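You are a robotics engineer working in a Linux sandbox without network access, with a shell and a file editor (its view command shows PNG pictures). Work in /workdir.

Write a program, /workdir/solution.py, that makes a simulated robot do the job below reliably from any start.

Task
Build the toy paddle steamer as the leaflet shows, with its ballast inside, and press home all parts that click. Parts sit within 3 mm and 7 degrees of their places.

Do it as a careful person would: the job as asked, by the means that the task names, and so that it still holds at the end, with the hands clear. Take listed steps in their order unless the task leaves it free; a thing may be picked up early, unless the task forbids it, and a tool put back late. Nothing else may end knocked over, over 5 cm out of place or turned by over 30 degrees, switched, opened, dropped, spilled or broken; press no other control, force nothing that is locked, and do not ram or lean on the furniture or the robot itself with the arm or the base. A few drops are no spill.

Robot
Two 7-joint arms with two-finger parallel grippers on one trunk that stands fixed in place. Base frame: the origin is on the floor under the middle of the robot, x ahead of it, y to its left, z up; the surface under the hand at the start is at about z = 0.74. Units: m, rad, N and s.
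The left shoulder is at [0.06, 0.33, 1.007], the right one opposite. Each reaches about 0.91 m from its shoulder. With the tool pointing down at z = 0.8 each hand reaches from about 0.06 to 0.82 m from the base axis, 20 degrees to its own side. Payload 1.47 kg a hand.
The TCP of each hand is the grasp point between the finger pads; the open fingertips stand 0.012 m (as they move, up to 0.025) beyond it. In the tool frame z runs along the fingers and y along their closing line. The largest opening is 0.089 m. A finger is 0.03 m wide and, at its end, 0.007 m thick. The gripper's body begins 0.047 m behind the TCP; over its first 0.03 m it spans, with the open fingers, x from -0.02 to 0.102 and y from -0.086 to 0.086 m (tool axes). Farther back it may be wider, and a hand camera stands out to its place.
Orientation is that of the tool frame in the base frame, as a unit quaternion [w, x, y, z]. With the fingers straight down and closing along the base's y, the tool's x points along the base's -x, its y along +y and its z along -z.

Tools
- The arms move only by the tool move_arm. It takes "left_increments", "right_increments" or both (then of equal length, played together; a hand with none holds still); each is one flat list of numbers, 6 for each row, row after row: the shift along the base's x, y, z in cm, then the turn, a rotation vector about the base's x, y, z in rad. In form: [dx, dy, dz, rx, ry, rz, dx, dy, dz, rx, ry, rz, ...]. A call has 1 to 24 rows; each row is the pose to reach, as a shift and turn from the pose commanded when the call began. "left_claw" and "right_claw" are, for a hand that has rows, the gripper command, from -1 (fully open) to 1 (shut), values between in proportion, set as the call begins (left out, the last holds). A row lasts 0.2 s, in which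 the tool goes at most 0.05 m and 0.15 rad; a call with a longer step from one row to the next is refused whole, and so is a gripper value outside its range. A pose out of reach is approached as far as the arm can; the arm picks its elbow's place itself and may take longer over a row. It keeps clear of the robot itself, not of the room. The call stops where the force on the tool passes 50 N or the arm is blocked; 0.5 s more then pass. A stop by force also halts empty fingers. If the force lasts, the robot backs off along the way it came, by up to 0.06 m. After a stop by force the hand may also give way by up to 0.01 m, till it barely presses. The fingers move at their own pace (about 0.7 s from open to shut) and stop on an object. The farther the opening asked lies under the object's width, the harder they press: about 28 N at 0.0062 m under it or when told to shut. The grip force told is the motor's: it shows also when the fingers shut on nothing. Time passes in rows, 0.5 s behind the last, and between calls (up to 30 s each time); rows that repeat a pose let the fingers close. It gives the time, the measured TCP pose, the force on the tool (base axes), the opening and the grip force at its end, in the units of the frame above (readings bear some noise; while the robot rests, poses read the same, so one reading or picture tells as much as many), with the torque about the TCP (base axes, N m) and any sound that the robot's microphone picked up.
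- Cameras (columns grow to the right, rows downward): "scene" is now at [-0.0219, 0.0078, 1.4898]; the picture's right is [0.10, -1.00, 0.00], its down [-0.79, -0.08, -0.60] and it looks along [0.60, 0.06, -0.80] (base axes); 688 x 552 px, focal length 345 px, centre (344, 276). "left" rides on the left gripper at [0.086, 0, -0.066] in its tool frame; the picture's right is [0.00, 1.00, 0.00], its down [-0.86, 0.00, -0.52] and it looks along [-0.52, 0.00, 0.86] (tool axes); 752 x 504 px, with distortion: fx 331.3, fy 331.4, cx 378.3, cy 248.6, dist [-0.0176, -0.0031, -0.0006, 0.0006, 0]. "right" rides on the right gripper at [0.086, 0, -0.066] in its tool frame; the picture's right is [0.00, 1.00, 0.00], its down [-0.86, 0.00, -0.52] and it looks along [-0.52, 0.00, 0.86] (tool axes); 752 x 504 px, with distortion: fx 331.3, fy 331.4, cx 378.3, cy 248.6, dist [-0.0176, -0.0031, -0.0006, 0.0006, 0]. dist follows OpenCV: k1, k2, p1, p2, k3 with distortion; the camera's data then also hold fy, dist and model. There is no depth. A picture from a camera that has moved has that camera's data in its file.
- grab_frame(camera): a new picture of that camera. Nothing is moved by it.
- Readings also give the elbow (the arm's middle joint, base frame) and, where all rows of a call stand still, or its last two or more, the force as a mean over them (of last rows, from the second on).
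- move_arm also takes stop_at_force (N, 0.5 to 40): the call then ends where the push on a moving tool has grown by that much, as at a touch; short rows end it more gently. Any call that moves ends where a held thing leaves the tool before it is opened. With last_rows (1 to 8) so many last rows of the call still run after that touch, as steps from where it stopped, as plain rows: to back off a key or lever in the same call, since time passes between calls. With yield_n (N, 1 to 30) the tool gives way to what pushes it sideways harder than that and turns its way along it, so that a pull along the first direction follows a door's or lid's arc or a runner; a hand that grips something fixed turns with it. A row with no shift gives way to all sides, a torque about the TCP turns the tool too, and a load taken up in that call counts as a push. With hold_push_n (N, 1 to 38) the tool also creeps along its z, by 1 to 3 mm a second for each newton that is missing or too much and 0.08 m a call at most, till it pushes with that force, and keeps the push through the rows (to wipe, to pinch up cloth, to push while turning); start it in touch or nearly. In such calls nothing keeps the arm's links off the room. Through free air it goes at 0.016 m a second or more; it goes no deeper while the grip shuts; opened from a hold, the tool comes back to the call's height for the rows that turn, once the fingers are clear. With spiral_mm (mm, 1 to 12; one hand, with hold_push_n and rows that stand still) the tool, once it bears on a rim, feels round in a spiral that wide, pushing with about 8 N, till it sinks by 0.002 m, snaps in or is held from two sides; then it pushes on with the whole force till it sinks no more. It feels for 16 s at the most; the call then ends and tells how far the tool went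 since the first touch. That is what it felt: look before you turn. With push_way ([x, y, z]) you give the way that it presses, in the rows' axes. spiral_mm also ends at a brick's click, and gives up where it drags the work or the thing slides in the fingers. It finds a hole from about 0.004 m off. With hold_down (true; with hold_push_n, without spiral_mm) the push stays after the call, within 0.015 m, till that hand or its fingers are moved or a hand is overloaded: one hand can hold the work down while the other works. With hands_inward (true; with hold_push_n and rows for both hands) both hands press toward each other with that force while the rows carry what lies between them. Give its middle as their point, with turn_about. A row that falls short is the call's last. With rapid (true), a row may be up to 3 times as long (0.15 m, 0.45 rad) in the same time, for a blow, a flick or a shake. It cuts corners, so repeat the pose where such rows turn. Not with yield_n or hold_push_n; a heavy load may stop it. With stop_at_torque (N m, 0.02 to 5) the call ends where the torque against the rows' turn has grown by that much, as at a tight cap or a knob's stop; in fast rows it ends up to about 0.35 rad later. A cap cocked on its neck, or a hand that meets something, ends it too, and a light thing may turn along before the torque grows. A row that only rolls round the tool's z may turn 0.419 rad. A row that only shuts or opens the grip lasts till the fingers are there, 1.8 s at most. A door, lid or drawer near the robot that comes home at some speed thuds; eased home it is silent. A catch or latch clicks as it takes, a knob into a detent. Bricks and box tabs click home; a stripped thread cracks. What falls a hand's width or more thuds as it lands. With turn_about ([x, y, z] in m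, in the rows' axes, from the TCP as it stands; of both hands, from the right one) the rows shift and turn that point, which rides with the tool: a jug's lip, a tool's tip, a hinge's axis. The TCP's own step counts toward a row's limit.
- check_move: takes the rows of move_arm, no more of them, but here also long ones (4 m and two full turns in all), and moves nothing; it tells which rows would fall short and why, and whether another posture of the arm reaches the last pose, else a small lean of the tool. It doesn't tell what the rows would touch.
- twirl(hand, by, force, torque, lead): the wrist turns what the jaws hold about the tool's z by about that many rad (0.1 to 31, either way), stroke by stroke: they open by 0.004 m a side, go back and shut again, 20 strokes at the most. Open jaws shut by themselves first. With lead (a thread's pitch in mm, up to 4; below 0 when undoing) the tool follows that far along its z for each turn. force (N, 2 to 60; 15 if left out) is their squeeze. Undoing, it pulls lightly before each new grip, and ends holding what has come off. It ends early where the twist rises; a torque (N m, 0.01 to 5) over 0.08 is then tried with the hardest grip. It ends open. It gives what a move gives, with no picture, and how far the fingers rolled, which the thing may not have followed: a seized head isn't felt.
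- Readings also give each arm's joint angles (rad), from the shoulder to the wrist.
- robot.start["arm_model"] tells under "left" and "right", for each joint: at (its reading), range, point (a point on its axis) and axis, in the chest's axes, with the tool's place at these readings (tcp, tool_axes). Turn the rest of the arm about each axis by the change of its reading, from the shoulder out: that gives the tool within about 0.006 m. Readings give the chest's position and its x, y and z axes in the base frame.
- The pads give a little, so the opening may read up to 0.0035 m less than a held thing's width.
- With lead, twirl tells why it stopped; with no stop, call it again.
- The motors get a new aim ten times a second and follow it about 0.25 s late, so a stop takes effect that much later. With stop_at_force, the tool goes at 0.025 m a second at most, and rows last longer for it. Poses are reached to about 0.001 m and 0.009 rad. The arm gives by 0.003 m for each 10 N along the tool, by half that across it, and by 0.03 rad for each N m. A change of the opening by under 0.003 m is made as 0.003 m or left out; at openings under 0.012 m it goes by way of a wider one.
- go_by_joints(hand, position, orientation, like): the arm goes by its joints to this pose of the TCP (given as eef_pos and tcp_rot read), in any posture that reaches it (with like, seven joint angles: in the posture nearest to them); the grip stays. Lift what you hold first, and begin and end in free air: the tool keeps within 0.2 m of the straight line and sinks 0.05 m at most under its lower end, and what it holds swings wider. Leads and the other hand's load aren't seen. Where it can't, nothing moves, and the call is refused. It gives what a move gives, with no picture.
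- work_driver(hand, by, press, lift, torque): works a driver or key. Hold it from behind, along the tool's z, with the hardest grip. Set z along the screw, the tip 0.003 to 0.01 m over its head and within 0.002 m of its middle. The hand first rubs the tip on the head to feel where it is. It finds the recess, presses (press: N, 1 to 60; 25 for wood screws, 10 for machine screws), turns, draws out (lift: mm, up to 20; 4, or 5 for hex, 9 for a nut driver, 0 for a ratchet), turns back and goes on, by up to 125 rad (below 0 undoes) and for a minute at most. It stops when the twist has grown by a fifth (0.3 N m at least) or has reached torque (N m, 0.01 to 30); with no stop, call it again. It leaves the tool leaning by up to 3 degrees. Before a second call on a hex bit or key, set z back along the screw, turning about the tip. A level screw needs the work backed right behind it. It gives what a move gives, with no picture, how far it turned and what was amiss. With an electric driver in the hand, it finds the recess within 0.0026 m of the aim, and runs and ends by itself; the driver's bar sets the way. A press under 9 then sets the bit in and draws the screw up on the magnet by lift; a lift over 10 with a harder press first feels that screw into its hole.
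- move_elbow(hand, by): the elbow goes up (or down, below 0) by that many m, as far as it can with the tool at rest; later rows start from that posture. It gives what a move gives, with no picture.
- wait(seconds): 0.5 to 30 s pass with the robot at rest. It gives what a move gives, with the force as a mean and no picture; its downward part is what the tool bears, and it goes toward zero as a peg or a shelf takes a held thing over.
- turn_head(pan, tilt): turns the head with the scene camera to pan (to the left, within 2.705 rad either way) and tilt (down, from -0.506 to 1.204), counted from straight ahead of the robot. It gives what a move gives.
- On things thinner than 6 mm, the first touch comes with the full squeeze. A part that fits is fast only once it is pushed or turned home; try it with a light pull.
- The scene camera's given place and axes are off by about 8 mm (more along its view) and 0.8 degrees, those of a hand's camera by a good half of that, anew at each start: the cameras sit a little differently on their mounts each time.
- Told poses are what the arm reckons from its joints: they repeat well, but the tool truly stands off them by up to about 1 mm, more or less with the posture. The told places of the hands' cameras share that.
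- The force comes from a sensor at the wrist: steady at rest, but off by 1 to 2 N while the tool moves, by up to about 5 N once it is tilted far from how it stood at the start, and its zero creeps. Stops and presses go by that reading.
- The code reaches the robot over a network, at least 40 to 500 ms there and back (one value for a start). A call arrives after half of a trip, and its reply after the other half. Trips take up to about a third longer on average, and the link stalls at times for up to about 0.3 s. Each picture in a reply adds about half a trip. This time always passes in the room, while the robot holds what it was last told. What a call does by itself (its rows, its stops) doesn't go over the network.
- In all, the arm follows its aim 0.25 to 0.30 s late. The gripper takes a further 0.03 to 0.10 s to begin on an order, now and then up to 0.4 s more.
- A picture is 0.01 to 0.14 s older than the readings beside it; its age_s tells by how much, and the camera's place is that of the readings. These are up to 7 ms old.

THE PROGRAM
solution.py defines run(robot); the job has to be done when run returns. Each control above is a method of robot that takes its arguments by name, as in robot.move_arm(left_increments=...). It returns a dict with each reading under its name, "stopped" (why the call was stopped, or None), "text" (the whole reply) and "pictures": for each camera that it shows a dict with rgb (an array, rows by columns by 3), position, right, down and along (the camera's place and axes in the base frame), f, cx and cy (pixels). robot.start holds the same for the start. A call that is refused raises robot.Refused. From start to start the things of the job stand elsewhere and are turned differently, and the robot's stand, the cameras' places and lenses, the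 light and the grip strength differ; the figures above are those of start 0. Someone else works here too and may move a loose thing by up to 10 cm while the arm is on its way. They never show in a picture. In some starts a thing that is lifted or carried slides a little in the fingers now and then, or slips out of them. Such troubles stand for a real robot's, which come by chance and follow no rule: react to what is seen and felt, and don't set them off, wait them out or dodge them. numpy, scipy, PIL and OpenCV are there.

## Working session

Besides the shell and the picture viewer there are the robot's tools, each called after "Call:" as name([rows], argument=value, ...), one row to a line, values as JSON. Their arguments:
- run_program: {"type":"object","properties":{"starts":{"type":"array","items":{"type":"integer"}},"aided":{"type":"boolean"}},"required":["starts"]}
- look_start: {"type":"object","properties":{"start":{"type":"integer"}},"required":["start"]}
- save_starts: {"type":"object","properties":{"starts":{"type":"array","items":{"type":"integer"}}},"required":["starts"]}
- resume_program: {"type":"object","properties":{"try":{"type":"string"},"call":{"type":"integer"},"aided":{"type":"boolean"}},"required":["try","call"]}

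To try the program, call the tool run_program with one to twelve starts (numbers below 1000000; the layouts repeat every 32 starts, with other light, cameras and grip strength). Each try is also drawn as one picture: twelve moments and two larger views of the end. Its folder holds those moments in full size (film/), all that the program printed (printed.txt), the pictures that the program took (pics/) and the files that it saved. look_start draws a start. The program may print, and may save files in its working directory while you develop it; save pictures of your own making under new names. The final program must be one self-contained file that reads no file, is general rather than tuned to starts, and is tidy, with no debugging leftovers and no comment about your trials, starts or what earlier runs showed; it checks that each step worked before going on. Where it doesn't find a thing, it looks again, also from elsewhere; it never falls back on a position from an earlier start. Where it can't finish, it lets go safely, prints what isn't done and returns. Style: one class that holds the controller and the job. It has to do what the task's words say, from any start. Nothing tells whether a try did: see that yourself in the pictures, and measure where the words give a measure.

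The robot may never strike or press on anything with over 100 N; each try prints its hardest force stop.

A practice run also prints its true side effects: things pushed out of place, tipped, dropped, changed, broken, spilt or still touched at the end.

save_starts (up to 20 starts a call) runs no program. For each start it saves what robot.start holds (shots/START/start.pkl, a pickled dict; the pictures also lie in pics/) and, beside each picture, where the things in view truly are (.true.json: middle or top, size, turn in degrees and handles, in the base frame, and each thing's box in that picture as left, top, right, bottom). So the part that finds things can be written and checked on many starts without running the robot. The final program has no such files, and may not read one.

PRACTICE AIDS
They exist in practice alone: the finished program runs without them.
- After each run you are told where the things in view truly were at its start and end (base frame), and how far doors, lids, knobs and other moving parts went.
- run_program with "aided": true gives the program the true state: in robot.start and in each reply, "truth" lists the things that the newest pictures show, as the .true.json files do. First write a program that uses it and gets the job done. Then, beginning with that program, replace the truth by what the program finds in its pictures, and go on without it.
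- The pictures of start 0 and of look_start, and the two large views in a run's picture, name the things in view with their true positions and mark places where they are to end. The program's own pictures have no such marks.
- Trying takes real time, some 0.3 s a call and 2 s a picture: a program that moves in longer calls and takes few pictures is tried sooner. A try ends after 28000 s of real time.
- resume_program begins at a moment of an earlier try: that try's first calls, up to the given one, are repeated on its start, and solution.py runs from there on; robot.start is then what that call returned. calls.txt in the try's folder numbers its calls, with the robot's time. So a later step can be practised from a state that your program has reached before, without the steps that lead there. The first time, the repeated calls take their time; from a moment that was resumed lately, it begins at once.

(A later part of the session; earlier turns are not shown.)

```bash
cd /workdir; cat src/d_vision.py src/e_finding.py
```

```text
# ---------------------------------------------------------------- cameras

def new_view(picture, errors=np.zeros(10), screens=()):
    """A picture with its camera's pose and optics; screens are things that stand before the lens."""
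    axes = np.array([picture["right"], picture["down"], picture["along"]]).T
    told = frame(1000 * np.array(picture["position"]), Rotation.from_matrix(axes).as_matrix())
    image = cv2.GaussianBlur(picture["rgb"].astype(np.float32), (0, 0), 0.7)
    optics = np.array([picture["f"], picture.get("fy", picture["f"]), picture["cx"], picture["cy"],
                       *picture.get("dist", np.zeros(5))])
    view = Record(told=told, optics=optics, image=image, screens=list(screens))
    correct(view, errors)
    return view


def correct(view, errors):
    """errors: the camera's shift and turn on its mount, then those of its focal length, centre and k1."""
    view.pose = view.told @ nudged(np.eye(4), errors[:6])
    view.focal, view.centre = view.optics[:2] * (1 + errors[6]), view.optics[2:4] + errors[7:9]
    view.lens = view.optics[4:] + np.r_[errors[9], 0, 0, 0, 0]


def project(view, points):
    local = apply(inv(view.pose), points)
    x, y = (local[:, :2] / np.maximum(local[:, 2:], 1)).T
    k1, k2, p1, p2, k3 = view.lens
    square = np.minimum(x * x + y * y, 3)
    gain = 1 + square * (k1 + square * (k2 + square * k3))
    return np.c_[x * gain + 2 * p1 * x * y + p2 * (square + 2 * x * x),
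                 y * gain + p1 * (square + 2 * y * y) + 2 * p2 * x * y] * view.focal + view.centre


def on_level(view, pixels, z):
    """Where the lines of sight through these pixels meet the height z."""
    flat = (np.reshape(pixels, (-1, 1, 2)) - view.centre) / view.focal
    flat = cv2.undistortPoints(flat, np.eye(3), view.lens).reshape(-1, 2)
    rays = np.c_[flat, np.ones(len(flat))] @ view.pose[:3, :3].T
    return view.pose[:3, 3] + rays * (z - view.pose[2, 3]) / np.minimum(rays[:, 2:], -1e-3)


def pick_from(image, pixels, method=cv2.INTER_LINEAR):
    return cv2.remap(image, pixels.astype(np.float32), None, method, borderMode=cv2.BORDER_REPLICATE)


def in_sight(view, points, others):
    """Which points are in the picture and not behind one of the others."""
    pixels, eye = project(view, points), view.pose[:3, 3]
    seen = (pixels > 4).all(1) & (pixels < np.array(view.image.shape[1::-1]) - 5).all(1)
    seen &= (points - eye) @ view.pose[:3, 2] > 25
    for other in [*others, *view.screens]:
        back = inv(other.pose)
        if seen.any():
            seen[seen] = ~hidden(other.shape, apply(back, eye), apply(back, points[seen]))
    return seen


def visible_edges(view, thing, others=()):
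    points, normals, outline, clear = contour(thing.shape, apply(inv(thing.pose), view.pose[:3, 3]))
    seen = in_sight(view, apply(thing.pose, clear), [other for other in others if other is not thing])
    return apply(thing.pose, points[seen]), normals[seen] @ thing.pose[:3, :3].T, outline[seen]


def edge_pixels(view, points, normals):
    """The edges' pixels, their directions in the picture and the pixels to a millimetre."""
    pixels = project(view, points)
    step = 10 * (project(view, points + 0.1 * normals) - pixels)
    return pixels, unit(step), norm(step, axis=1)


# ---------------------------------------------------------------- fitting shapes to pictures

def match(view, thing, others, reach):
    """Looks across each of the thing's edges for an edge in the picture: reach pixels each way, more if it is close."""
    points, normals, outline = visible_edges(view, thing, others)
    if len(points) < 4:
        return None
    pixels, ways, scale = edge_pixels(view, points, normals)
    reach = round(2 * reach * np.clip(np.median(scale) / 2.2, 1, 2.5)) / 2
    steps = np.arange(-reach - 1.5, reach + 1.6, 0.5)
    line, side = pixels[:, None] + steps[:, None] * ways[:, None], ways[:, None, ::-1] * (1, -1)
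    left, middle, right = (pick_from(view.image, line + k * side, cv2.INTER_CUBIC) for k in (-1, 0, 1))
    profile = (left + middle + right) / 3
    across = norm(profile[:, 4:] - profile[:, :-4], axis=2) / 2
    strength = np.maximum(across - 0.35 * norm(left - right, axis=2)[:, 2:-2], 0)[:, 1:-1]
    peaks = (across[:, 1:-1] >= across[:, 2:]) & (across[:, 1:-1] > across[:, :-2])
    row, expected, window = np.arange(len(points)), np.zeros(len(points)), reach
    if reach > 3:
        # First the shift and turn of all edges together that suit best, then each edge near that.
        arms = pixels - pixels.mean(0)
        effects = np.c_[ways, (arms * side[:, 0]).sum(1) / max(norm(arms, axis=1).max(), 2 * reach)]
        moves = (np.mgrid[-8:9, -8:9, -8:9:2] * max(1, reach / 8)).reshape(3, -1)
        sizes = (norm(moves[:2], axis=0) + abs(moves[2])) / reach
        moves, some = moves[:, sizes <= 1], row[::len(row) // 250 + 1]
        support = np.minimum(strength, 12)[some[:, None], np.round(2 * (effects[some] @ moves + reach)).astype(int)]
        expected = effects @ moves[:, (support.sum(0) * (1 - 0.2 * sizes[sizes <= 1] ** 2)).argmax()]
        window = max(3, 0.4 * reach)
    merit = peaks * np.sqrt(strength) * np.exp(-((steps[3:-3] - expected[:, None]) / window) ** 2)
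    best = merit.argmax(1)
    before, peak, after = (across[row, best + k] for k in range(3))
    found = merit[row, best] > 0
    miss = found * (steps[best + 3] + 0.25 * (before - after) / np.minimum(before - 2 * peak + after, -1e-6))
    weight = found * np.clip((strength[row, best] - 2) / 7, 0, 1)
    trust = weight / (1 + (4 * (miss - expected) / window) ** 2) / (0.12 + 0.02 * scale ** 2) / np.sqrt(len(points))
    return Record(view=view, thing=thing, points=apply(inv(thing.pose), points), outline=outline, ways=ways,
                  normals=normals @ view.pose[:3, :3] * scale[:, None], pixels=pixels + miss[:, None] * ways,
                  borne=weight * (abs(miss) < np.maximum(1, 0.35 * scale)), trust=trust)


def freedom(members, origin, spread):
    """Things that may move as one about origin; spread: how far, along and round its axes.
    With no origin, the members are views that share their camera's errors."""
    return Record(members=members, poses=[member.pose for member in members], origin=origin,
                  spread=np.array(spread, float), step=np.zeros(len(spread)))


def slopes(m, points, unknown):
    """How a match's errors change with the unknown's step."""
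    normals = m.normals @ m.view.pose[:3, :3].T
    origin = m.view.pose if unknown.origin is None else unknown.origin
    rows = np.c_[normals @ origin[:3, :3], np.cross(points - origin[:3, 3], normals) @ origin[:3, :3]]
    if unknown.origin is None:
        out = m.pixels - m.view.centre
        zoom = (out * m.ways).sum(1)
        return np.c_[-rows, zoom, m.ways, zoom * ((out / m.view.focal) ** 2).sum(1)]
    return rows


def solve(matches, unknowns):
    """One least-squares step for all the unknowns."""
    ends = np.cumsum([len(unknown.step) for unknown in unknowns])
    stiffness = np.concatenate([unknown.spread ** -2 for unknown in unknowns])
    normal, pull = np.diag(stiffness), -stiffness * np.concatenate([unknown.step for unknown in unknowns])
    for m in matches:
        points = apply(m.thing.pose, m.points)
        error = ((project(m.view, points) - m.pixels) * m.ways).sum(1)
        rows = np.zeros((len(points), len(pull)))
        for end, unknown in zip(ends, unknowns):
            if any(member is m.thing or member is m.view for member in unknown.members):
                rows[:, end - len(unknown.step):end] = slopes(m, points, unknown)
        # Blur swells or shrinks an outline as a whole, which must not be taken for distance.
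        swell, give = rows.T @ (m.trust * m.outline), m.trust @ m.outline + 16
        normal += rows.T @ (rows * m.trust[:, None]) - np.outer(swell, swell) / give
        pull -= rows.T @ (m.trust * error) - swell * ((m.trust * m.outline) @ error) / give
    for unknown, step in zip(unknowns, np.split(np.linalg.solve(normal, pull), ends[:-1])):
        unknown.step = unknown.step + step
        for member, pose in zip(unknown.members, unknown.poses):
            if unknown.origin is None:
                correct(member, unknown.step)
            else:
                member.pose = unknown.origin @ nudged(np.eye(4), unknown.step) @ inv(unknown.origin) @ pose


def fit(views, groups, others, reaches=(6, 4, 2.5, 1.5, 1.5), mounts=()):
    """Moves the groups till their edges lie on those in the views. Gives the last matches."""
    matches = []
    for reach in reaches:
        matches = [match(view, thing, others, reach) for view in views for group in groups for thing in group.members]
        matches = [m for m in matches if m]
        solve(matches, [*groups, *mounts])
    return matches


def edge_count(matches):
    return sum(len(m.points) for m in matches)


def agreement(matches, least=12):
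    """The share of the edges in sight that the pictures bear out."""
    return sum(m.borne.sum() for m in matches) / max(edge_count(matches), least)


# ---------------------------------------------------------------- finding things

WOOD = np.array([190, 135, 72])
# Ranges of hue (degrees), saturation and value, once the picture is balanced on the table's wood.
TINTS = {
    "wood": ((24, 39), (0.42, 0.8), (0.4, 1.1)),
    "red": ((-12, 14), (0.48, 1), (0.25, 2)),
    "orange": ((12, 33), (0.75, 1), (0.45, 2)),
    "brown": ((13, 27), (0.52, 1), (0.17, 0.6)),
    "yellow": ((38, 60), (0.72, 1), (0.35, 2)),
    "cream": ((39, 64), (0.24, 0.6), (0.68, 2)),
    "green": ((62, 135), (0.4, 1), (0.06, 2)),
    "teal": ((140, 190), (0.33, 1), (0.25, 2)),
    "blue": ((195, 235), (0.2, 1), (0.25, 2)),
    "pale": ((-60, 300), (0, 0.38), (0.35, 2)),
    "black": ((-60, 300), (0, 1), (0, 0.24)),
}
CELL = 2.0
CORNER = np.array([260.0, -700.0])
GRID = np.mgrid[0:370, 0:700].transpose(1, 2, 0) * CELL + CORNER


def height_map(things):
    """The height of the highest thing over each square millimetre of the table."""
    heights = np.full((2 * GRID.shape[0], 2 * GRID.shape[1]), TABLE, np.float32)
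    solids = [apply(thing.pose, corners) for thing in things for corners in thing.shape.solids]
    for corners in sorted(solids, key=lambda corners: corners[:, 2].max()):
        outline = cv2.convexHull((16 * (corners[:, :2] - CORNER)[:, ::-1]).astype(np.int32))
        cv2.fillConvexPoly(heights, outline, corners[:, 2].max(), shift=4)
    return heights


def under(heights, points, cell=1):
    """The map's values under the points, which come in rows."""
    return pick_from(heights, (points[..., 1::-1] - CORNER[::-1].astype(np.float32)) / cell, cv2.INTER_NEAREST)


def disc(radius):
    return cv2.getStructuringElement(cv2.MORPH_ELLIPSE, (2 * radius + 1,) * 2)


def room_left(table, things):
    """For each cell of the grid, how far it is from these things and from the table's edges."""
    free = table & (height_map(things)[::2, ::2] <= TABLE)
    return CELL * cv2.distanceTransform(np.pad(free, 1).astype(np.uint8), cv2.DIST_L2, 5)[1:-1, 1:-1]


def hsv(image):
    colours = cv2.cvtColor((image / 255).astype(np.float32), cv2.COLOR_RGB2HSV)
    colours[..., 0] = (colours[..., 0] + 60) % 360 - 60
    return colours


def tinted(view, tint):
    """The pixels of this colour, as ones."""
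    def within(colours, ranges):
        return cv2.inRange(colours, *np.array(ranges, float).T) > 0

    if not hasattr(view, "colours"):
        wood = view.image[within(hsv(view.image), TINTS["wood"])]
        view.colours = hsv(view.image * (WOOD / np.median(wood, 0) if len(wood) > 5000 else 1))
    return within(view.colours, TINTS[tint]).astype(np.float32)


def silhouette(view, things, marked=()):
    """Ones where the view shows these things, and twos where it shows the marked ones."""
    mask = np.zeros(view.image.shape[:2], np.uint8)
    solids = [(apply(thing.pose, corners), value) for value, group in ((1, things), (2, marked))
              for thing in group for corners in thing.shape.solids]
    for corners, value in sorted(solids, key=lambda solid: solid[0][:, 2].max()):
        if apply(inv(view.pose), corners)[:, 2].min() > 5:
            cv2.fillConvexPoly(mask, cv2.convexHull((16 * project(view, corners)).astype(np.int32)), value, shift=4)
    return mask


def clues(view, tint, known):
    """Where the view would tell of a new thing of this colour: fully, or less where known things of other
    colours may stand before it."""
    alike = [thing for thing in known if thing.kind not in KINDS or KINDS[thing.kind].tint == tint]
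    mask = silhouette(view, [thing for thing in known if not any(thing is other for other in alike)], alike)
    telling = np.where(mask > 0, 0.3 + 0.7 * tinted(view, tint), 1).astype(np.float32)
    telling[cv2.dilate(silhouette(view, view.screens), disc(10)) | cv2.dilate(mask // 2, disc(3)) > 0] = 0
    telling[[0, -1]], telling[:, [0, -1]] = 0, 0
    return telling


def colour_maps(views, tint, levels, known=()):
    """For each of these heights over each cell of the grid, the share of the views that show the colour there."""
    votes, voters = np.zeros((2, len(levels), *GRID.shape[:2]), np.float32)
    for view in views:
        telling, coloured = clues(view, tint, known), tinted(view, tint)
        for i, level in enumerate(levels):
            points = np.insert(GRID[2::5, 2::5], 2, level, axis=2)
            pixels = project(view, points.reshape(-1, 3)).reshape(*points.shape[:2], 2)
            pixels, depth = (cv2.resize(coarse, GRID.shape[1::-1])
                             for coarse in (pixels, (points - view.pose[:3, 3]) @ view.pose[:3, 2]))
            weight = pick_from(telling, pixels) * (depth > 40) * (300 / np.maximum(depth, 150)) ** 2
            votes[i] += weight * pick_from(coloured, pixels)
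            voters[i] += weight
    return votes / (voters + 0.15)


def patches(shares, length, width, count):
    """The middles of the patches of about this size that stand out best, each with its contrast."""
    inner = max(3, int(np.sqrt(length * width) / CELL) | 1)
    contrast = cv2.blur(shares, (inner, inner)) - cv2.blur(shares, (3 * inner, 3 * inner))
    for _ in range(count):
        if (height := contrast.max()) > 0.04:
            peak = place = GRID.reshape(-1, 2)[contrast.argmax()]
            for _ in range(4):
                near = norm(GRID - place, axis=2) < 0.62 * max(length, width)
                place = np.average(GRID[near], 0, shares[near] + 1e-6)
            contrast[near | (norm(GRID - peak, axis=2) < inner * CELL)] = 0
            yield place, height


def edge_field(view, tint, blur):
    """How crisply, and which way, edges run near this colour: as the cosine and sine of twice their angle."""
    gx, gy = (cv2.Sobel(view.image, -1, *order, scale=1 / 8) for order in ((1, 0), (0, 1)))
    xx, yy, xy = (gx * gx).sum(2), (gy * gy).sum(2), (gx * gy).sum(2)
    ridge = np.maximum(np.sqrt(xx + yy) - cv2.GaussianBlur(np.sqrt(xx + yy), (0, 0), 2), 0)
    strength = np.minimum(5 * cv2.blur(tinted(view, tint), (9, 9)), 1) * ridge / (ridge + 2)
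    return cv2.GaussianBlur(np.dstack([xx - yy, 2 * xy]) * (strength / (xx + yy + 1))[..., None], (0, 0), blur)


def rough_poses(kind, rest, place, views, known, body):
    """The likeliest few poses of a part that rests near this place."""
    def shifted_pixels(view, points):
        return project(view, (points + shifts[:, None]).reshape(-1, 3)).reshape(len(shifts), -1, 2)

    tint, spacing = KINDS[kind].tint, max(0.06 * SHAPES[kind].extent, 1.3)
    shifts = np.mgrid[-8:9, -8:9, 0:1].reshape(3, -1).T * spacing
    step = PI / 36 if SHAPES[kind].extent > 80 else PI / 18
    yaws = np.arange(0, 2 * PI / folds(kind, rest) - 0.01, step) if folds(kind, rest) < ROUND else [0]
    poses = [shift(*place) @ spin(EZ, yaw) @ rest for yaw in yaws]
    skin = part_points(kind)[::len(part_points(kind)) // 60 + 1]
    edges, colours = np.zeros((2, len(poses), len(shifts)))
    for view in views:
        field = edge_field(view, tint, 0.8 * spacing * view.focal[0] / norm(view.pose[:3, 3] - poses[0][:3, 3]))
        mask = tinted(view, tint)
        for i, pose in enumerate(poses):
            points, normals, _ = visible_edges(view, new_thing(kind, pose, body), known)
            if len(points) > 4:
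                stride = len(points) // 100 + 1
                u, v = edge_pixels(view, points[::stride], normals[::stride])[1].T
                found = pick_from(field, shifted_pixels(view, points[::stride]))
                edges[i] += stride * (found * np.c_[u * u - v * v, 2 * u * v]).sum((1, 2))
                colours[i] += pick_from(mask, shifted_pixels(view, apply(pose, skin))).mean(1)
    scores = (edges * (0.2 + colours)).reshape(len(poses), 17, 17)
    peaks = np.argwhere((scores == maximum_filter(scores, 3, mode="wrap")) & (scores > 0.5 * scores.max()))
    return [shift(*shifts[17 * i + j]) @ poses[k] for k, i, j in sorted(peaks, key=lambda peak: -scores[tuple(peak)])[:5]]


def nearest_views(views, point, count):
    """The views that show the point best."""
    def poorness(view):
        local = apply(inv(view.pose), point)
        return norm(local) * (1 + (local[0] ** 2 + local[1] ** 2) / local[2] ** 2)

    return sorted((view for view in views if in_sight(view, point[None], ())[0]), key=poorness)[:count]


def colour_share(thing, views, known):
    """How much of the thing has its colour in the views."""
    skin, others = apply(thing.pose, part_points(thing.kind)), [other for other in known if other is not thing]
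    shown = [pick_from(tinted(view, KINDS[thing.kind].tint), project(view, skin)[None])[0][in_sight(view, skin, others)]
             for view in views]
    return sum(colours.sum() for colours in shown) / max(sum(map(len, shown)), 5)


def rate(thing, matches, views, known, least=12):
    """Notes how well the views show the thing: as a score up to 1, and as the sum of what speaks for it."""
    thing.score = agreement(matches, least) * min(1, 0.3 + 2.5 * colour_share(thing, views, known))
    thing.evidence = (thing.score - 0.35) * max(edge_count(matches), least)


def play(thing, slack=10.0, rise=0.03):
    """Frees the thing to slide and turn on the table, or every way if it is perched."""
    thing.pose = thing.pose if thing.perched else settled(thing.kind, thing.pose)
    spread = (slack, slack, slack, 0.03 * slack, 0.03 * slack, 0.3) if thing.perched else (slack, slack, rise, 0.001, 0.001, 0.3)
    return freedom([thing], frame(middle_of(thing)), spread)


def turned_over(part):
    return part.pose @ shift(z=2 * part.shape.middle[2]) @ spin(EX, PI)


def mark_evidence(part, views, others):
    """How much more the views show the part's marks where they should be than where they would be were it turned over."""
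    darkness = []
    for pose in (part.pose, turned_over(part)):
        total, weights = 0.0, 0.05
        for (place, beside), view in product(MARKS.get(part.kind, []), views):
            mark = pose @ place
            way = view.pose[:3, 3] - mark[:3, 3]
            facing = mark[:3, 2] @ unit(way)
            if facing > 0.25 and in_sight(view, mark[None, :3, 3], others)[0]:
                inner, outer = (pick_from(view.image, project(view, apply(mark, points))[None])[0].mean(0)
                                for points in (1.4 * circle(12), beside))
                weight = (300 * facing / norm(way)) ** 2
                total, weights = total + weight * (0.72 - inner @ outer / (outer @ outer + 1)), weights + weight
        darkness.append(total / weights)
    return darkness[0] - darkness[1]


def fits_among(part, known):
    """Whether the part keeps, for the most, out of the known things."""
    points = apply(part.pose, part_points(part.kind))
    within = points[:, 2] < TABLE - 3
    for other in known:
        depths = np.c_[apply(inv(other.pose), points), np.ones(len(points))] @ other.shape.planes.T
        within |= (np.maximum.reduceat(depths, other.shape.starts, 1) < -1.4).any(1)
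    return within.mean() < 0.15


def locate(kind, place, views, known, body=None):
    """The ways that a part fits on the table near this place."""
    found = []
    views = nearest_views(views, np.r_[place, TABLE + 10], 3)
    for rank, rest in enumerate(KINDS[kind].rests if views else []):
        for pose in rough_poses(kind, resting(kind, rest), place, views[:2], known, body):
            thing = new_thing(kind, pose, body)
            wide = max(0.1 * thing.shape.extent, 4)
            matches = fit(views, [play(thing, rise=0.3 * wide)], known, (wide, wide, (wide + 4) / 2, 4, 3, 2, 1.5))
            rate(thing, matches, views, known, 0.25 * len(thing.shape.core))
            thing.pose, thing.evidence = settled(kind, thing.pose), thing.evidence - 0.1 * abs(thing.evidence) * (rank > 0)
            found.append(thing)
    return distinct(found)


def find(kind, views, table, known, count, least=0.5, body=None):
    """Up to count parts of this kind on the table, other than the known ones."""
    room, found = room_left(table, known), []
    span = np.ptp(apply(tipped(KINDS[kind].rests[0]), SHAPES[kind].corners), axis=0)
    shares = colour_maps(views, KINDS[kind].tint, TABLE + span[2] * np.array([0.35, 0.6, 0.85]), known).mean(0)
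    for place, _ in patches(shares * (room > 8), *span[:2], 10):
        found += [thing for thing in locate(kind, place, views, known, body)
                  if under(room, middle_of(thing)[None, None], CELL) > 4]
        found = distinct(found)
        if sum(thing.score > 0.72 for thing in found) >= count:
            break
    return [thing for thing in found[:count] if thing.score > least]


def distinct(things):
    """For each place the thing that most speaks for; the best scoring first."""
    chosen = []
    for thing in sorted(things, key=lambda thing: -thing.evidence):
        if all(norm(middle_of(thing) - middle_of(other)) > 20 for other in chosen):
            chosen.append(thing)
    return sorted(chosen, key=lambda thing: -thing.score)


def glimpses(kind, views, table, known, count):
    """The points, on the table or on what stands there, that have the colour of this kind of part."""
    levels = TABLE + np.arange(8, 130, 12)
    support = cv2.dilate(height_map(known)[::2, ::2], disc(round(0.5 * SHAPES[kind].extent)))
    inland = room_left(table, [thing for thing in known if thing.kind == "leaflet"]) > 12
    width, length = np.sort(np.ptp(SHAPES[kind].corners, axis=0))[1:]
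    found = [(contrast, np.r_[place, level])
             for level, shares in zip(levels, colour_maps(views, KINDS[kind].tint, levels, known))
             for place, contrast in patches(shares ** 2 * (inland & (level < support + 30)), length, width, count)]
    chosen = []
    for _, point in sorted(found, key=lambda entry: -entry[0]):
        if all(norm((point - other)[:2]) > max(30, 0.5 * length) for other in chosen):
            chosen.append(point)
    return chosen[:count]


def locate_perched(kind, point, views, known):
    """The ways that a part fits near this point, however it is turned: first by its colour, then by its edges."""
    def cover(pose):
        total, corners = 0.0, apply(pose, body.corners)
        for view, gain in zip(views, gains):
            pixels, mask = (4 * project(view, corners)).astype(np.int32), np.zeros(gain.shape, np.uint8)
            for outline in np.split(pixels, ends):
                cv2.fillConvexPoly(mask, cv2.convexHull(outline), 1, shift=4)
            total += cv2.sumElems(cv2.copyTo(gain, mask))[0]
        return total * (1 - np.sign(total) * 0.05 * max(0, TABLE - 2 - corners[:, 2].min()))

    def climb(pose, size):
        best = cover(pose @ to_middle)
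        for share in np.geomspace(size, 0.25 * size, 130):
            trial = nudged(pose, share * random.normal(size=6) * (random.random(6) < 0.5) * np.repeat([body.extent / 2, 1], 3))
            if (value := cover(trial @ to_middle)) > best:
                best, pose = value, trial
        return best, pose

    body, tint, random = SHAPES[kind], KINDS[kind].tint, np.random.default_rng(0)
    to_middle, ends = shift(*-body.middle), np.cumsum([len(corners) for corners in body.solids])[:-1]
    gains = [cv2.resize(clues(view, tint, known) * (1.7 * tinted(view, tint) - 0.7), None, fx=0.25, fy=0.25,
                        interpolation=cv2.INTER_AREA) for view in views]
    turns = Rotation.random(600, random).as_matrix()
    point = climb(max((frame(point, turn) for turn in turns[:100]), key=lambda pose: cover(pose @ to_middle)), 0.6)[1][:3, 3]
    starts = sorted((frame(point, turn) for turn in turns), key=lambda pose: -cover(pose @ to_middle))[:24]
    peaks = sorted((climb(pose, 0.3) for pose in starts), key=lambda entry: -entry[0])[:8]
    found = []
    for (_, pose), flip in product(peaks, (np.eye(4), spin(EX, PI), spin(EY, PI), spin(EZ, PI))):
        thing = new_thing(kind, climb(pose @ flip, 0.12)[1] @ to_middle, perched=True)
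        rate(thing, fit(views, [play(thing)], known, (9, 7, 5, 4, 3, 2, 1.5)), views, known, 0.25 * len(body.core))
        thing.pose, thing.evidence = plainest(kind, thing.pose), 0.8 * thing.evidence
        found.append(thing)
    return distinct(found)


def find_table(views):
    """The cells of the grid that lie on the table, and the leaflet, at whose foot the wood ends."""
    wood = colour_maps(views, "wood", [TABLE])[0]
    _, labels, sizes, _ = cv2.connectedComponentsWithStats(cv2.erode((wood > 0.6).astype(np.uint8), disc(2)))
    outline = cv2.convexHull(np.argwhere(labels == 1 + sizes[1:, 4].argmax())[:, ::-1].astype(np.int32))
    table = cv2.fillConvexPoly(np.zeros(wood.shape, np.uint8), outline, 1) > 0
    local = np.mgrid[-170:171:2, -560:561:2].transpose(1, 2, 0)
    best, pose = -np.inf, None
    for yaw in rad(np.arange(-24, 25, 1.5)):
        turned = shift(800, 0, TABLE) @ spin(EZ, yaw)
        cells = (local @ turned[:2, :2].T + turned[:2, 3] - CORNER) / CELL
        strips = cv2.blur(pick_from(wood, cells[..., ::-1]), (210, 6))
        drop = strips[:-6] - strips[6:]
        i, j = np.unravel_index(drop.argmax(), drop.shape)
        if drop[i, j] > best:
            best, pose = drop[i, j], turned @ shift(*local[i + 3, j])
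    return table, new_thing("leaflet", pose)
```

```bash
cd /workdir; cat dev/log.py; cat dev/drop.py; cat dev/mk.sh; cat dev/an.py; cat dev/sh.py; cat dev/sub.py; cat dev/lib.py; ls runs
```

```text
# ---- development harness
import pickle, time, traceback
np.set_printoptions(suppress=True, linewidth=220, precision=1)
LOG = open("log.txt", "w", buffering=1); T0 = time.time()
def log(*a): print(*a, file=LOG)
_print = print
def print(*a, file=None): _print(*a, file=LOG); file or _print(*a)
DEG = np.array([1, 1, 1, 57.3, 57.3, 57.3])
def draw(v, things, f=2):
    im = cv2.resize(np.clip(v.image, 0, 255).astype(np.uint8)[:, :, ::-1], None, fx=f, fy=f, interpolation=cv2.INTER_CUBIC)
    for t in things:
        if len(t.shape.core) == 0: continue
        X, _, _ = visible_edges(Record(**{**vars(v), "screens": [s for s in v.screens if s is not t]}), t, things)
        for u in (project(v, X) + .5) * f - .5 if len(X) else []:
            cv2.circle(im, (int(u[0] * 16), int(u[1] * 16)), 12, (255, 0, 0) if t.kind in ("cabin", "deck", "mast", "ballast", "wheel", "lamp") else (255, 255, 255), -1, cv2.LINE_AA, 4)
    return im[::-1, ::-1]
PENDING = []
def flush(S, tag):
    for v in PENDING:
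        things = S.things(v.held) + v.screens[1:]
        name = f"v{v.call:04d}_{tag.replace(' ', '_')}"
        cv2.imwrite(name + ".jpg", draw(v, things), [cv2.IMWRITE_JPEG_QUALITY, 85])
        pic = dict(v.picture); pic["rgb"] = cv2.imencode(".png", pic["rgb"])[1]
        pickle.dump(dict(picture=pic, errors=S.errors[v.hand], tool=v.tool, opening=v.opening, hand=v.hand, things=[(t.kind, t.pose) for t in things], boat=list(S.boat), held=v.in_tool), open(name + ".pkl", "wb"))
    PENDING.clear()
def save_state(S):
    pickle.dump({k: v for k, v in vars(S).items() if k not in ("robot", "reply")}, open(f"state{S.robot.n:04d}.pkl", "wb"))
class Spy:
    def __init__(s, robot): s.r, s.n, s.start, s.Refused, s.S = robot, 0, robot.start, robot.Refused, None
    def __getattr__(s, name):
        def call(**a):
            s.n += 1
            try: r = getattr(s.r, name)(**a)
            except Exception as e: log(f"      [{s.n}] {name} REFUSED {str(e)[:300]}"); raise
            if name == "grab_frame": s.picture = r["pictures"][a["camera"]]; s.truth = r.get("truth")
            why = r.get("stopped") or ("now the measured" in r["text"] and r["text"].strip().split("\n")[-1])
            if "as much as was asked" in str(why): why = None
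            if why or r.get("heard"): log(f"      [{s.n}] {'spiral' if 'spiral_mm' in a else name}", str(why or "").replace("; the commanded pose is now the measured one", "")[:230], r.get("heard") or "")
            return r
        return call
def wrap_method(name, before=None, after=None, tag=None):
    f = getattr(Shipwright, name)
    def g(S, *a, **k):
        m = before(S, *a, **k) if before else None
        try: r = f(S, *a, **k)
        except Exception:
            if tag: flush(S, "ERR_" + name)
            raise
        if after: after(S, m, r, *a, **k)
        if tag: flush(S, tag(S, *a, **k))
        return r
    setattr(Shipwright, name, g)
def seen(S, m, v, hand):
    v.picture, v.opening, v.call, v.held, v.in_tool = S.robot.picture, S.opening[hand], S.robot.n, S.held and S.held.part, S.held and (S.held.part.kind, S.held.in_tool, S.held.grip.width); PENDING.append(v)
wrap_method("look", after=seen)
def stock(S, *a):
    log("  things", " ".join(f"{t.kind}:{getattr(t, 'score', 0):.2f}" for t in S.loose), "missing", S.missing(), "hull", S.boat["hull"].pose[:2, 3], round(np.degrees(heading(S.boat["hull"].pose[:3, 0]))), "reach", remoteness(S.boat["hull"].pose))
wrap_method("take_stock", after=lambda S, *a: (log("errors", *[e * (1, 1, 1, 1e3, 1e3, 1e3, 1e3, 1, 1, 1e3) for e in S.errors.values()]), stock(S)), tag=lambda S: "survey")
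wrap_method("recover", after=stock, tag=lambda S: "recover")
wrap_method("advance", before=lambda S, c: save_state(S))
def tilt(P): return round(float(np.degrees(np.arccos(np.clip(-P[2, 2], -1, 1)))))
def joints(S, h): return np.array(S.reply[h + "_joint angles"])[2:]
def pre_pick(S, w):
    log(f"== [{S.robot.n}] {w.part.kind} -> {w.step.name if w.rest == SEATED else w.rest} {w.hand} cost {w.cost:.1f} w{w.grip.width} tilt {tilt(w.part.pose @ w.likeness @ w.grip.tool)}/{tilt(w.goal @ w.grip.tool)} at {middle_of(w.part)[:2].round()} clock {S.reply['clock']} real {time.time() - T0:.0f}")
    return w.part.pose
wrap_method("pick", pre_pick, lambda S, P, r, w: log("  picked" if r else "  TURNED", offset(w.part.pose, P)[[0, 1, 5]] * (1, 1, 57), f"score {getattr(w.part, 'score', 0):.2f} open {S.opening[w.hand] - w.grip.width:.1f}", joints(S, w.hand)), lambda S, w: "pick_" + w.part.kind)
_best_fit = best_fit
def best_fit(kind, pose, views, others, guesses):
    F = [(_best_fit(kind, pose, views, others, [g]), g[3]) for g in guesses]
    best_fit.last = (pose, F)
    return max(F, key=lambda e: e[0].score - e[1])[0]
def fits_text():
    P, F = best_fit.last
    a = max((e for e in F if e[1] == 0), key=lambda e: e[0].score)[0]; b = max((e for e in F if e[1] > 0), key=lambda e: e[0].score - e[1])[0]
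    return offset(a.pose, P) * DEG, f"{a.score:.2f} other {b.score:.2f}", offset(b.pose, P) * DEG
def held_log(S, P, r, views):
    o = offset(S.held.in_tool, P) * DEG
    log("  held" if norm(o[:3]) < 2 and norm(o[3:]) < 3 else "  HELD", *fits_text())
wrap_method("fit_held", lambda S, v: S.held.in_tool, held_log)
wrap_method("fit_boat", lambda S, v, c: S.boat["hull"].pose, lambda S, P, r, v, c: log("  boat", offset(S.boat["hull"].pose, P) * DEG, r and round(r, 2)))
def sighted(S, m, r, step, b): S.target = r
wrap_method("sight", after=sighted, tag=lambda S, step, b: "sight_" + step.name)
wrap_method("set_down", after=lambda S, *a: setattr(S, "target", None), before=lambda S, *a: setattr(S, "target", None), tag=lambda S, *a: "down")
def slid(S, m, r, hand, target, *a, **k):
    if "stop_at_force" in k and S.held:
        ref = S.target if getattr(S, "target", None) is not None else target
        log(f"  [{S.robot.n}] F{k['stop_at_force']} {'free' if r else 'stop'}", offset(S.tool[hand], ref) * DEG, "f", np.array(S.reply[hand + "_force"]), f"open {S.opening[hand] - S.held.grip.width:.1f}", joints(S, hand) if k["stop_at_force"] < 5 else "")
wrap_method("slide", after=slid)
wrap_method("sits", after=lambda S, m, r, step, v: log("  sits" if r else "  NOT SITTING", step.name, len(v), *fits_text()), tag=lambda S, step, v: "sits_" + step.name)
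def examined(S, n, r, kind, point):
    t = S.loose[-1] if len(S.loose) > n else None
    log(f"  examine {kind} at", point.round(), t and f"found {t.score:.2f} at {middle_of(t).round()} rest {rest_of(t)} perched {t.perched}")
wrap_method("examine", lambda S, *a: len(S.loose), examined, tag=lambda S, kind, p: "examine_" + kind)
wrap_method("recognise", after=lambda S, *a: log("  recognised; adrift", S.adrift, "missing", S.missing()), tag=lambda S, v: "recognise")
def pushed(S, m, r, hand, target, *a, **k):
    if getattr(S, "pushing", None) is not None: S.pushing.append((S.force[hand].round(0), round(float(S.tool[hand][2, 3] - S.low), 1)))
wrap_method("follow", after=pushed)
def pre_push(S, hand, force, lowest): S.pushing, S.low = [], lowest + (2 if S.held else 4)
def post_push(S, m, r, hand, force, lowest):
    P, S.pushing = S.pushing, None
    log(f"  push {'grip' if S.held else 'TIPS'}", "CLICK" if S.clicked else "none", " ".join(f"{f[2]:.0f}/{norm(f[:2]):.0f}@{z}" for f, z in P))
wrap_method("push", pre_push, post_push)
wrap_method("press", before=lambda S, step: log(f"== [{S.robot.n}] press {step.name}"), tag=lambda S, step: "press_" + step.name)
def run(robot):
    S = Shipwright(Spy(robot))
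    try: S.build()
    except Exception: log(traceback.format_exc())
    flush(S, "last"); log("end", S.robot.n, S.reply["clock"], round(time.time() - T0), "done", len(S.boat), "fast", len(S.fast))

# ---- practice: odd rests (starts 64-79, 128-143) and drops (96-111, 160-175)
import os, re
START = int((re.findall(r"start(\d+)", os.getcwd()) or [0])[-1]); RNG = np.random.default_rng(START)
log("cwd", os.getcwd(), START)
ODD = [{"ballast": [ON_SIDE], "cabin": [LYING, ON_SIDE], "band": [LYING], "roof": [(110, 0)], "mast": [LYING]},
       {"sun deck": [(110, 0)], "funnel": [OVERTURNED], "wheelhouse": [LYING, OVERTURNED], "ring": [(110, 0)], "lamp": [LYING]},
       {"cabin": [LYING, OVERTURNED], "wheelhouse": [ON_SIDE], "roof": [(110, 0)], "barrel": [OVERTURNED], "ring": [(110, 0)], "mast": [LYING]}][START % 3]
if START // 32 in (2, 4):
    _advance = Shipwright.advance
    def advance(S, choices):
        kind = choices[0].kind
        parts = [p for p in S.loose if p.kind == kind]
        if kind in ODD and parts:
            S.fetch_boat()
            part, done = parts[0], False
            for rest in ODD.pop(kind):
                others = S.things(part); ground, room = terrain(others, S.table), room_left(S.table, others)
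                old = LEANS.get(kind, []); LEANS[kind] = old + [rest] * (rest == (110, 0))
                spots, cost = free_places(kind, rest, room)
                way = easiest_carry(part, [station(rest, turned_at(spots, kind, rest), cost + RNG.uniform(0, 2, len(cost)))], ground)
                LEANS[kind] = old
                log("#### harness", kind, rest, bool(way))
                if way:
                    way.step = choices[0]
                    if S.pick(way): S.set_down(way.goal, way.rest); done = True
            if done: S.venture = None; S.give_up_on(part, "HARNESS odd " + kind)
        return _advance(S, choices)
    Shipwright.advance = advance
if START // 32 in (3, 5):
    _pass_over, DROPPED = Shipwright.pass_over, Counter()
    def pass_over(S, hand, target):
        held = S.held
        if held and held.part.kind != "hull" and DROPPED[held.part.kind] < 2 and RNG.random() < (0.06 if hasattr(held, "moved") else 0.3):
            DROPPED[held.part.kind] += 1
            path = route(hand, S.aim[hand], target); k = int(len(path) * RNG.uniform(0.1, 1))
            points = placed(path[k], S.bulk(hand))
            _pass_over(S, hand, shift(z=max(0, 16 - headroom(np.maximum(S.ground().coarse, TABLE + 16), points)[0])) @ path[k])
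            log("#### harness drops", held.part.kind, apply(S.tool[hand] @ held.in_tool, held.part.shape.middle))
            S.grip(hand, held.grip.width + 6); S.grip(hand, 0); S.grip(hand, 0)
        if held: held.moved = True
        return _pass_over(S, hand, target)
    Shipwright.pass_over = pass_over
#!/bin/bash
cd /workdir
if [ -z "$1" ]; then cat src/*.py > solution.py; else cat src/*.py dev/log.py dev/$1.py > solution.py; fi
python -m py_compile solution.py
import sys,re,glob
for d in sorted(sum((glob.glob(f'/workdir/runs/{a}*') for a in sys.argv[1:]),[]),key=lambda d:(d[:17],int(d.split('start')[1]))):
    L=open(d+'/log.txt').read().split('\n'); head=''; shown=None
    print('#####',d.split('/')[-1],L[-2][:60])
    for i,l in enumerate(L):
        if l.startswith('=='): head=re.sub(r' clock.*','',l); continue
        bad=any(k in l for k in('####','Setback','NOT SITTING','examine','Traceback','Error','REFUSED','While letting','Not done','TURNED','TIPS none','thud','fall short','blocked'))
        if 'stopped' in l and 'spiral' not in l and 'held thing' not in l: bad=True
        m=re.search(r'F2 (stop|free) \[\s*(\S+)\s+(\S+)\s+(\S+)',l)
        if m and float(m[4])>3: bad=True; l=l[:70]
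        if l.startswith('  things') and 'missing {}' not in l: bad=True; l=l[l.index('missing'):]
        m=re.search(r'sits (.*?) \d \[.*?\] (\S+) other (\S+)',l)
        if m and max(float(m[2]),float(m[3]))<0.55: bad=True
        m=re.match(r'  boat .* (\S+)$',l)
        if m and (m[1]=='None' or float(m[1])<0.58): bad=True
        if bad:
            if shown!=head: print(head[:75]); shown=head
            print('   ',re.sub(r' +',' ',l)[:170])
# sheet of dumped pictures: sh.py run call,call,... [cols] [scale]
import sys,glob,cv2,numpy as np
d='/workdir/runs/'+sys.argv[1]; ims=[]
cols=int(sys.argv[3]) if len(sys.argv)>3 else 2; sc=float(sys.argv[4]) if len(sys.argv)>4 else 0.5
for c in sys.argv[2].split(','):
    f=sorted(glob.glob(d+'/v*.jpg'),key=lambda f:abs(int(f.split('/')[-1][1:5])-int(c)))[0]
    im=cv2.resize(cv2.imread(f),None,fx=sc,fy=sc,interpolation=cv2.INTER_AREA); cv2.putText(im,f.split('/')[-1][:-4],(5,18),0,0.6,(0,0,0),2); ims.append(im)
while len(ims)%cols: ims.append(ims[0]*0)
cv2.imwrite('/tmp/m.png',np.vstack([np.hstack(ims[i:i+cols]) for i in range(0,len(ims),cols)]))
def sub(f,a,b,n=1):
    f='/workdir/'+f
    s=open(f).read(); assert s.count(a)>=1,(f,a); open(f,'w').write(s.replace(a,b) if n==0 else s.replace(a,b,n))
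def between(f,a,b,new):
    f='/workdir/'+f
    s=open(f).read(); i=s.index(a); j=s.index(b,i) if b else len(s); open(f,'w').write(s[:i]+new+s[j:])
import glob,pickle,json,sys,os,time
for f in sorted(glob.glob('/workdir/src/[a-h]_*.py')): exec(compile(open(f).read(),f,'exec'))
NAMES={'toy hull':'hull','ballast block':'ballast','paddle wheel':'wheel','funnel band':'band','toy mast':'mast','life ring':'ring','main deck':'deck','long cabin':'cabin','sun deck':'sun deck','wheelhouse':'wheelhouse','wheelhouse roof':'roof','toy funnel':'funnel','toy barrel':'barrel'}
def q2m(q): return Rotation.from_quat([q[1],q[2],q[3],q[0]]).as_matrix()
def truth_things(T):
    out=[]
    for t in T:
        k=NAMES.get(t['name'])
        if not k: continue
        c=np.array(t['centre'])*1000; S=SHAPES[k]; R=spin(EZ,rad(t['yaw']))
        if k=='funnel': R=R@spin(EY,PI/2)
        if k=='barrel': R=R@spin(EZ,PI)@spin(EY,PI/2)
        P=shift(*c)@R@shift(*-S.middle)
        if k!='mast': P[2,3]+=740-apply(P,S.corners)[:,2].min()
        out.append(Record(kind=k,shape=S,pose=P))
    return out
def start_truth(s):
    T={}
    for c in ['scene','left','right']:
        for t in json.load(open(f'/workdir/shots/{s}/pics/000_{c}.true.json'))['things']: T[(t['name'],tuple(t['centre']))]=t
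    return truth_things(T.values())
def draw(v,things,f=2,col=(255,255,255),others=None):
    im=cv2.resize(np.clip(v.image,0,255).astype(np.uint8)[:,:,::-1],None,fx=f,fy=f,interpolation=cv2.INTER_CUBIC)
    for t in things:
        X,_,_=visible_edges(v,t,things if others is None else others)
        if len(X):
            for u in (project(v,X)+.5)*f-.5: cv2.circle(im,(int(u[0]*16),int(u[1]*16)),10,col if t.kind not in('cabin','deck','mast','ballast') else (255,0,0),-1,cv2.LINE_AA,4)
    return im
np.set_printoptions(suppress=True,linewidth=220,precision=2)
def load_dump(f,errors=None):
    d=pickle.load(open(f,'rb'))
    if d['picture']['rgb'].ndim<3: d['picture']['rgb']=cv2.imdecode(d['picture']['rgb'],1)
    v=new_view(d['picture'],d['errors'] if errors is None else errors[d['hand']],[Record(shape=finger_shape(round(d['opening'])),pose=d['tool'])])
    v.hand,v.tool,v.name=d['hand'],d['tool'],os.path.basename(f)[:-4]; v.things=[new_thing(k,p) for k,p in d['things']]; v.held=d.get('held')
    return v
def show(e): return (e*(1,1,1,1e3,1e3,1e3,1e3,1,1,1e3)).round(1)
def crop(v,things,focus,size=(500,400),f=4,flip=True):
    c=(project(v,focus[None])[0]*f).astype(int); im=np.pad(draw(v,things,f),((size[1],size[1]),(size[0],size[0]),(0,0)))
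    a=im[c[1]+size[1]//2:c[1]+size[1]//2+size[1],c[0]+size[0]//2:c[0]+size[0]//2+size[0]]
    return np.ascontiguousarray(a[::-1,::-1] if flip else a)
def sheet(ims,cols,out='/tmp/m.png'):
    ims=list(ims)
    while len(ims)%cols: ims.append(ims[0]*0)
    cv2.imwrite(out,np.vstack([np.hstack(ims[i:i+cols]) for i in range(0,len(ims),cols)]))
def load_state(f):
    S=Shipwright.__new__(Shipwright); vars(S).update(pickle.load(open(f,'rb'))); return S
002_start1
003_start0
004_start0
005_start0
006_start1
006_start12
006_start14
006_start15
006_start2
006_start3
006_start5
006_start7
006_start8
006_start9
007_start1
008_start0
008_start1
008_start2
008_start7
009_start0
009_start1
009_start2
009_start3
009_start4
009_start5
010_start6
010_start7
011_start0
011_start1
011_start10
011_start11
011_start2
011_start3
011_start4
011_start5
011_start8
011_start9
012_start2
013_start10
013_start12
013_start13
013_start14
013_start15
013_start2
013_start32
013_start33
013_start35
013_start36
013_start37
013_start9
014_start105
014_start106
014_start108
014_start66
014_start73
014_start74
014_start76
014_start98
```

```bash
cd /workdir; python dev/an.py 014 | cut -c1-220 | head -150
```

```text
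##### 014_start66 end 253 538.5 717 done 4 fast 1

    #### harness ballast (0, 90) True
== [47] ballast -> (0, 90) right cost 6.5 w50 tilt 60/30 at [472. 231.]
    Setback: HARNESS odd ballast.
     examine ballast at [469. -35. 750.] found 0.75 at [469. -35. 750.] rest (0, 90) perched False
== [144] deck -> main deck left cost 3.3 w40 tilt 0/0 at [752. 209.]
    #### harness cabin (90, 0) True
== [167] cabin -> (90, 0) left cost 2.9 w47.2 tilt 40/50 at [583. 529.]
    #### harness cabin (0, 90) True
== [182] cabin -> (0, 90) right cost 2.9 w30 tilt 30/60 at [ 605. -215.]
    Setback: the right arm does not come back.
    Setback: the right arm does not come back.
    Setback: the right arm does not come back.
    Setback: the right arm does not come back.
     [225] go_by_joints REFUSED it found no way there; nothing moved
    Setback: it found no way there; nothing moved.
     [232] go_by_joints REFUSED it found no way there; nothing moved
    Setback: it found no way there; nothing moved.
     [239] go_by_joints REFUSED it found no way there; nothing moved
    While letting go: it found no way there; nothing moved.
     [246] go_by_joints REFUSED it found no way there; nothing moved
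    While letting go: it found no way there; nothing moved.
     [253] go_by_joints REFUSED it found no way there; nothing moved
    While letting go: it found no way there; nothing moved.
    Not done: the long cabin is not fitted; the sun deck is not fitted; the aft funnel is not fitted; the fore funnel is not fitted; the aft band is not fitted; the fore band
##### 014_start73 end 779 1790.5 2290 done 17 fast 10

     examine band at [ 727. -158. 748.] found 0.83 at [ 727. -157. 747.] rest (0, 0) perched False
== [123] cabin -> long cabin left cost 1.6 w47.2 tilt 0/0 at [542. 464.]
    Setback: the cabin has slipped out of the fingers.
     boat [ 1.6 0.7 0.8 0.3 -0.1 -0.1] 0.48
     examine cabin at [550. 392. 755.] found 0.80 at [550. 392. 755.] rest (0, 0) perched False
== [150] cabin -> long cabin left cost 1.5 w47.2 tilt 0/0 at [550. 392.]
    Setback: the cabin has slipped out of the fingers.
     examine cabin at [559. 210. 755.] found 0.78 at [558. 210. 755.] rest (0, 0) perched False
== [205] press long cabin
    #### harness sun deck (110, 0) True
== [220] sun deck -> (110, 0) left cost 7.4 w54 tilt 40/70 at [764. 374.]
    Setback: HARNESS odd sun deck.
     examine sun deck at [694. 169. 748.] found 0.69 at [697. 167. 753.] rest (180, 0) perched True
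== [270] sun deck -> sun deck right cost 2.2 w54 tilt 10/10 at [542. 172.]
    Setback: the sun deck is not where it was.
     examine sun deck at [533. 162. 752.] found 0.63 at [533. 162. 752.] rest (0, 0) perched False
== [322] press sun deck
    #### harness funnel (180, 0) False
== [422] band -> fore band right cost 1.4 w23.6 tilt 0/0 at [ 727. -157.]
    #### harness wheelhouse (90, 0) True
== [443] wheelhouse -> (90, 0) right cost 3.8 w36 tilt 40/50 at [ 435. -143
    #### harness wheelhouse (180, 0) True
== [458] wheelhouse -> (180, 0) left cost 6.9 w36 tilt 30/60 at [605. 190.]
    Setback: HARNESS odd wheelhouse.
     examine wheelhouse at [651. 188. 753.] found 0.63 at [651. 188. 753.] rest (180, 0) perched False
== [557] roof -> roof right cost 2.1 w42 tilt 0/0 at [ 495. -248.]
    #### harness ring (110, 0) True
== [580] ring -> (110, 0) right cost 8.2 w33 tilt 60/50 at [ 730. -295.]
    Setback: HARNESS odd ring.
     examine ring at [ 476. -140. 744.] found 0.88 at [ 476. -140. 744.] rest (0, 0) perched False
== [719] mast -> mast right cost 0.0 w12.4 tilt 0/0 at [ 580. -370.]
    #### harness lamp (90, 0) False
##### 014_start74 end 629 1419.0 1817 done 7 fast 4

     examine mast at [353. 368. 808.] None
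     examine mast at [647. 431. 796.] None
     examine mast at [348. 64. 784.] None
     examine mast at [ 484. -115. 781.] found 0.78 at [ 485. -115. 781.] rest (0, 0) perched False
== [105] ballast -> ballast left cost 2.3 w50 tilt 0/0 at [400. 166.]
    Setback: the ballast is not where it was.
     examine ballast at [396. 236. 748.] found 0.79 at [397. 236. 748.] rest (0, 0) perched False
== [128] ballast -> ballast left cost 2.4 w50 tilt 0/0 at [397. 236.]
    Setback: the ballast has slipped out of the fingers.
     examine ballast at [397. 237. 748.] found 0.79 at [397. 237. 748.] rest (0, 0) perched False
== [220] press main deck
    #### harness cabin (90, 0) True
== [235] cabin -> (90, 0) left cost 3.2 w47.2 tilt 30/60 at [510. 319.]
    #### harness cabin (180, 0) False
    Setback: HARNESS odd cabin.
     examine cabin at [ 695. -215. 788.] found 0.82 at [ 695. -215. 788.] rest (90, 0) perched False
== [268] cabin -> long cabin right cost 3.2 w47.2 tilt 50/40 at [ 695. -215
     [293] F2 stop [-2.7 -0.6 13.3 0.2 -0.4 0.5] f [-0.2 0.8 1.3] ope
     [314] F2 stop [-2.5 4.7 13.4 0.3 -0.2 -0. ] f [-0.2 0.8 1. ] ope
== [418] funnel -> aft funnel right cost 5.8 w21.1 tilt 40/50 at [ 718. -13
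    Setback: the funnel is not where it was.
     examine funnel at [727. 10. 750.] found 0.86 at [727. 9. 750.] rest (90, 0) perched False
     examine barrel at [687. -5. 749.] found 0.81 at [686. -5. 749.] rest (90, 0) perched False
== [450] funnel -> aft funnel right cost 5.3 w21.1 tilt 40/50 at [727.   9.
     [475] F2 stop [ 1.9 2.1 4.9 0.6 -0.5 -0.7] f [0.1 2.6 0.7] open -
     boat [0. 0. 0. 0. 0. 0.] 0.1
    Setback: the boat is not where it was.
     boat [0. 0. 0. 0. 0. 0.] 0.01
     [525] move_arm thud, thud, thud
     boat [0. 0. 0. 0. 0. 0.] 0.01
     examine funnel at [728. 6. 750.] found 0.82 at [727. 6. 750.] rest (90, 0) perched False
== [545] funnel -> aft funnel right cost 4.9 w21.1 tilt 40/50 at [727.   6.
     boat [0. 0. 0. 0. 0. 0.] 0.23
    Setback: the boat is not where it was.
     examine funnel at [728. 6. 750.] found 0.84 at [727. 6. 750.] rest (90, 0) perched False
== [582] funnel -> aft funnel right cost 5.6 w21.1 tilt 50/40 at [727.   6.
     boat [0. 0. 0. 0. 0. 0.] 0.44
    Setback: the boat is not where it was.
    Setback: the right arm does not come back.
    Setback: the right arm does not come back.
    While letting go: the right arm does not come back.
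    While letting go: the right arm does not come back.
    While letting go: the right arm does not come back.
    Not done: the aft funnel is not fitted; the aft band is not fitted; the fore band is not fitted; the wheelhouse is not fitted; the roof is not fitted; the life ring is no
##### 014_start76 end 882 1817.5 2068 done 17 fast 10
== [58] ballast -> ballast left cost 2.2 w50 tilt 0/0 at [613. 236.]
    Setback: the left arm did not get where it was sent.
     boat [0. 0. 0. 0. 0. 0.] 0.04
     examine wheel at [498. 206. 762.] found 0.78 at [498. 206. 762.] rest (0, 0) perched False
     examine ballast at [614. 235. 748.] found 0.76 at [615. 235. 748.] rest (0, 0) perched False
== [213] press long cabin
     push TIPS none 10/3@-1.5 14/3@-0.5 15/1@-3.1 21/4@-2.4 23/2@-2.9 27/4@-3.9 2/1@-10.9 4/3@-10.0
    Setback: the long cabin does not click.
     boat [0. 0. 0. 0. 0. 0.] 0.24
== [266] press long cabin
    #### harness sun deck (110, 0) True
== [285] sun deck -> (110, 0) left cost 6.8 w54 tilt 40/70 at [507. 386.]
    Setback: HARNESS odd sun deck.
     examine sun deck at [655. 297. 752.] found 0.85 at [655. 298. 752.] rest (180, 0) perched True
== [332] sun deck -> sun deck left cost 1.6 w54 tilt 0/0 at [685. 362.]
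    Setback: the sun deck is not where it was.
     examine sun deck at [657. 429. 752.] found 0.82 at [657. 428. 752.] rest (0, 0) perched False
== [354] sun deck -> sun deck left cost 1.6 w54 tilt 0/0 at [657. 428.]
    #### harness funnel (180, 0) True
== [378] funnel -> (180, 0) right cost 4.3 w21.1 tilt 30/60 at [ 513. -167.
    Setback: HARNESS odd funnel.
     examine funnel at [516. 280. 763.] found 0.86 at [516. 280. 763.] rest (180, 0) perched False
== [497] band -> fore band right cost 1.7 w23.6 tilt 10/10 at [ 544. -232.]
    #### harness wheelhouse (90, 0) True
== [524] wheelhouse -> (90, 0) right cost 4.2 w36 tilt 40/50 at [ 725. -106
    #### harness wheelhouse (180, 0) True
== [539] wheelhouse -> (180, 0) left cost 6.5 w36 tilt 30/60 at [605. 190.]
    Setback: HARNESS odd wheelhouse.
     examine wheelhouse at [ 559. -260. 753.] found 0.85 at [ 559. -260. 753.] rest (180, 0) perched False
== [653] roof -> roof left cost 2.2 w42 tilt 0/0 at [505. -96.]
    #### harness ring (110, 0) True
== [678] ring -> (110, 0) left cost 8.3 w33 tilt 60/50 at [ 680. -278.]
    Setback: HARNESS odd ring.
     examine ring at [595. 210. 744.] found 0.89 at [595. 210. 744.] rest (0, 0) perched False
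== [819] mast -> mast right cost 1.2 w12.4 tilt 30/30 at [ 760. -376.]
    #### harness lamp (90, 0) False
##### 014_start98 end 481 1354.7 1564 done 3 fast 0
== [70] wheel -> paddle wheel left cost 1.3 w27.6 tilt 20/25 at [525. 359.]
    #### harness drops wheel [529.8 340. 795.3]
    Setback: the wheel has slipped out of the fingers.
     examine wheel at [509. 349. 762.] found 0.69 at [509. 349. 762.] rest (0, 0) perched False
== [98] wheel -> paddle wheel left cost 1.3 w27.6 tilt 20/25 at [509. 349.]
    #### harness drops wheel [545.5 254.7 815.2]
```

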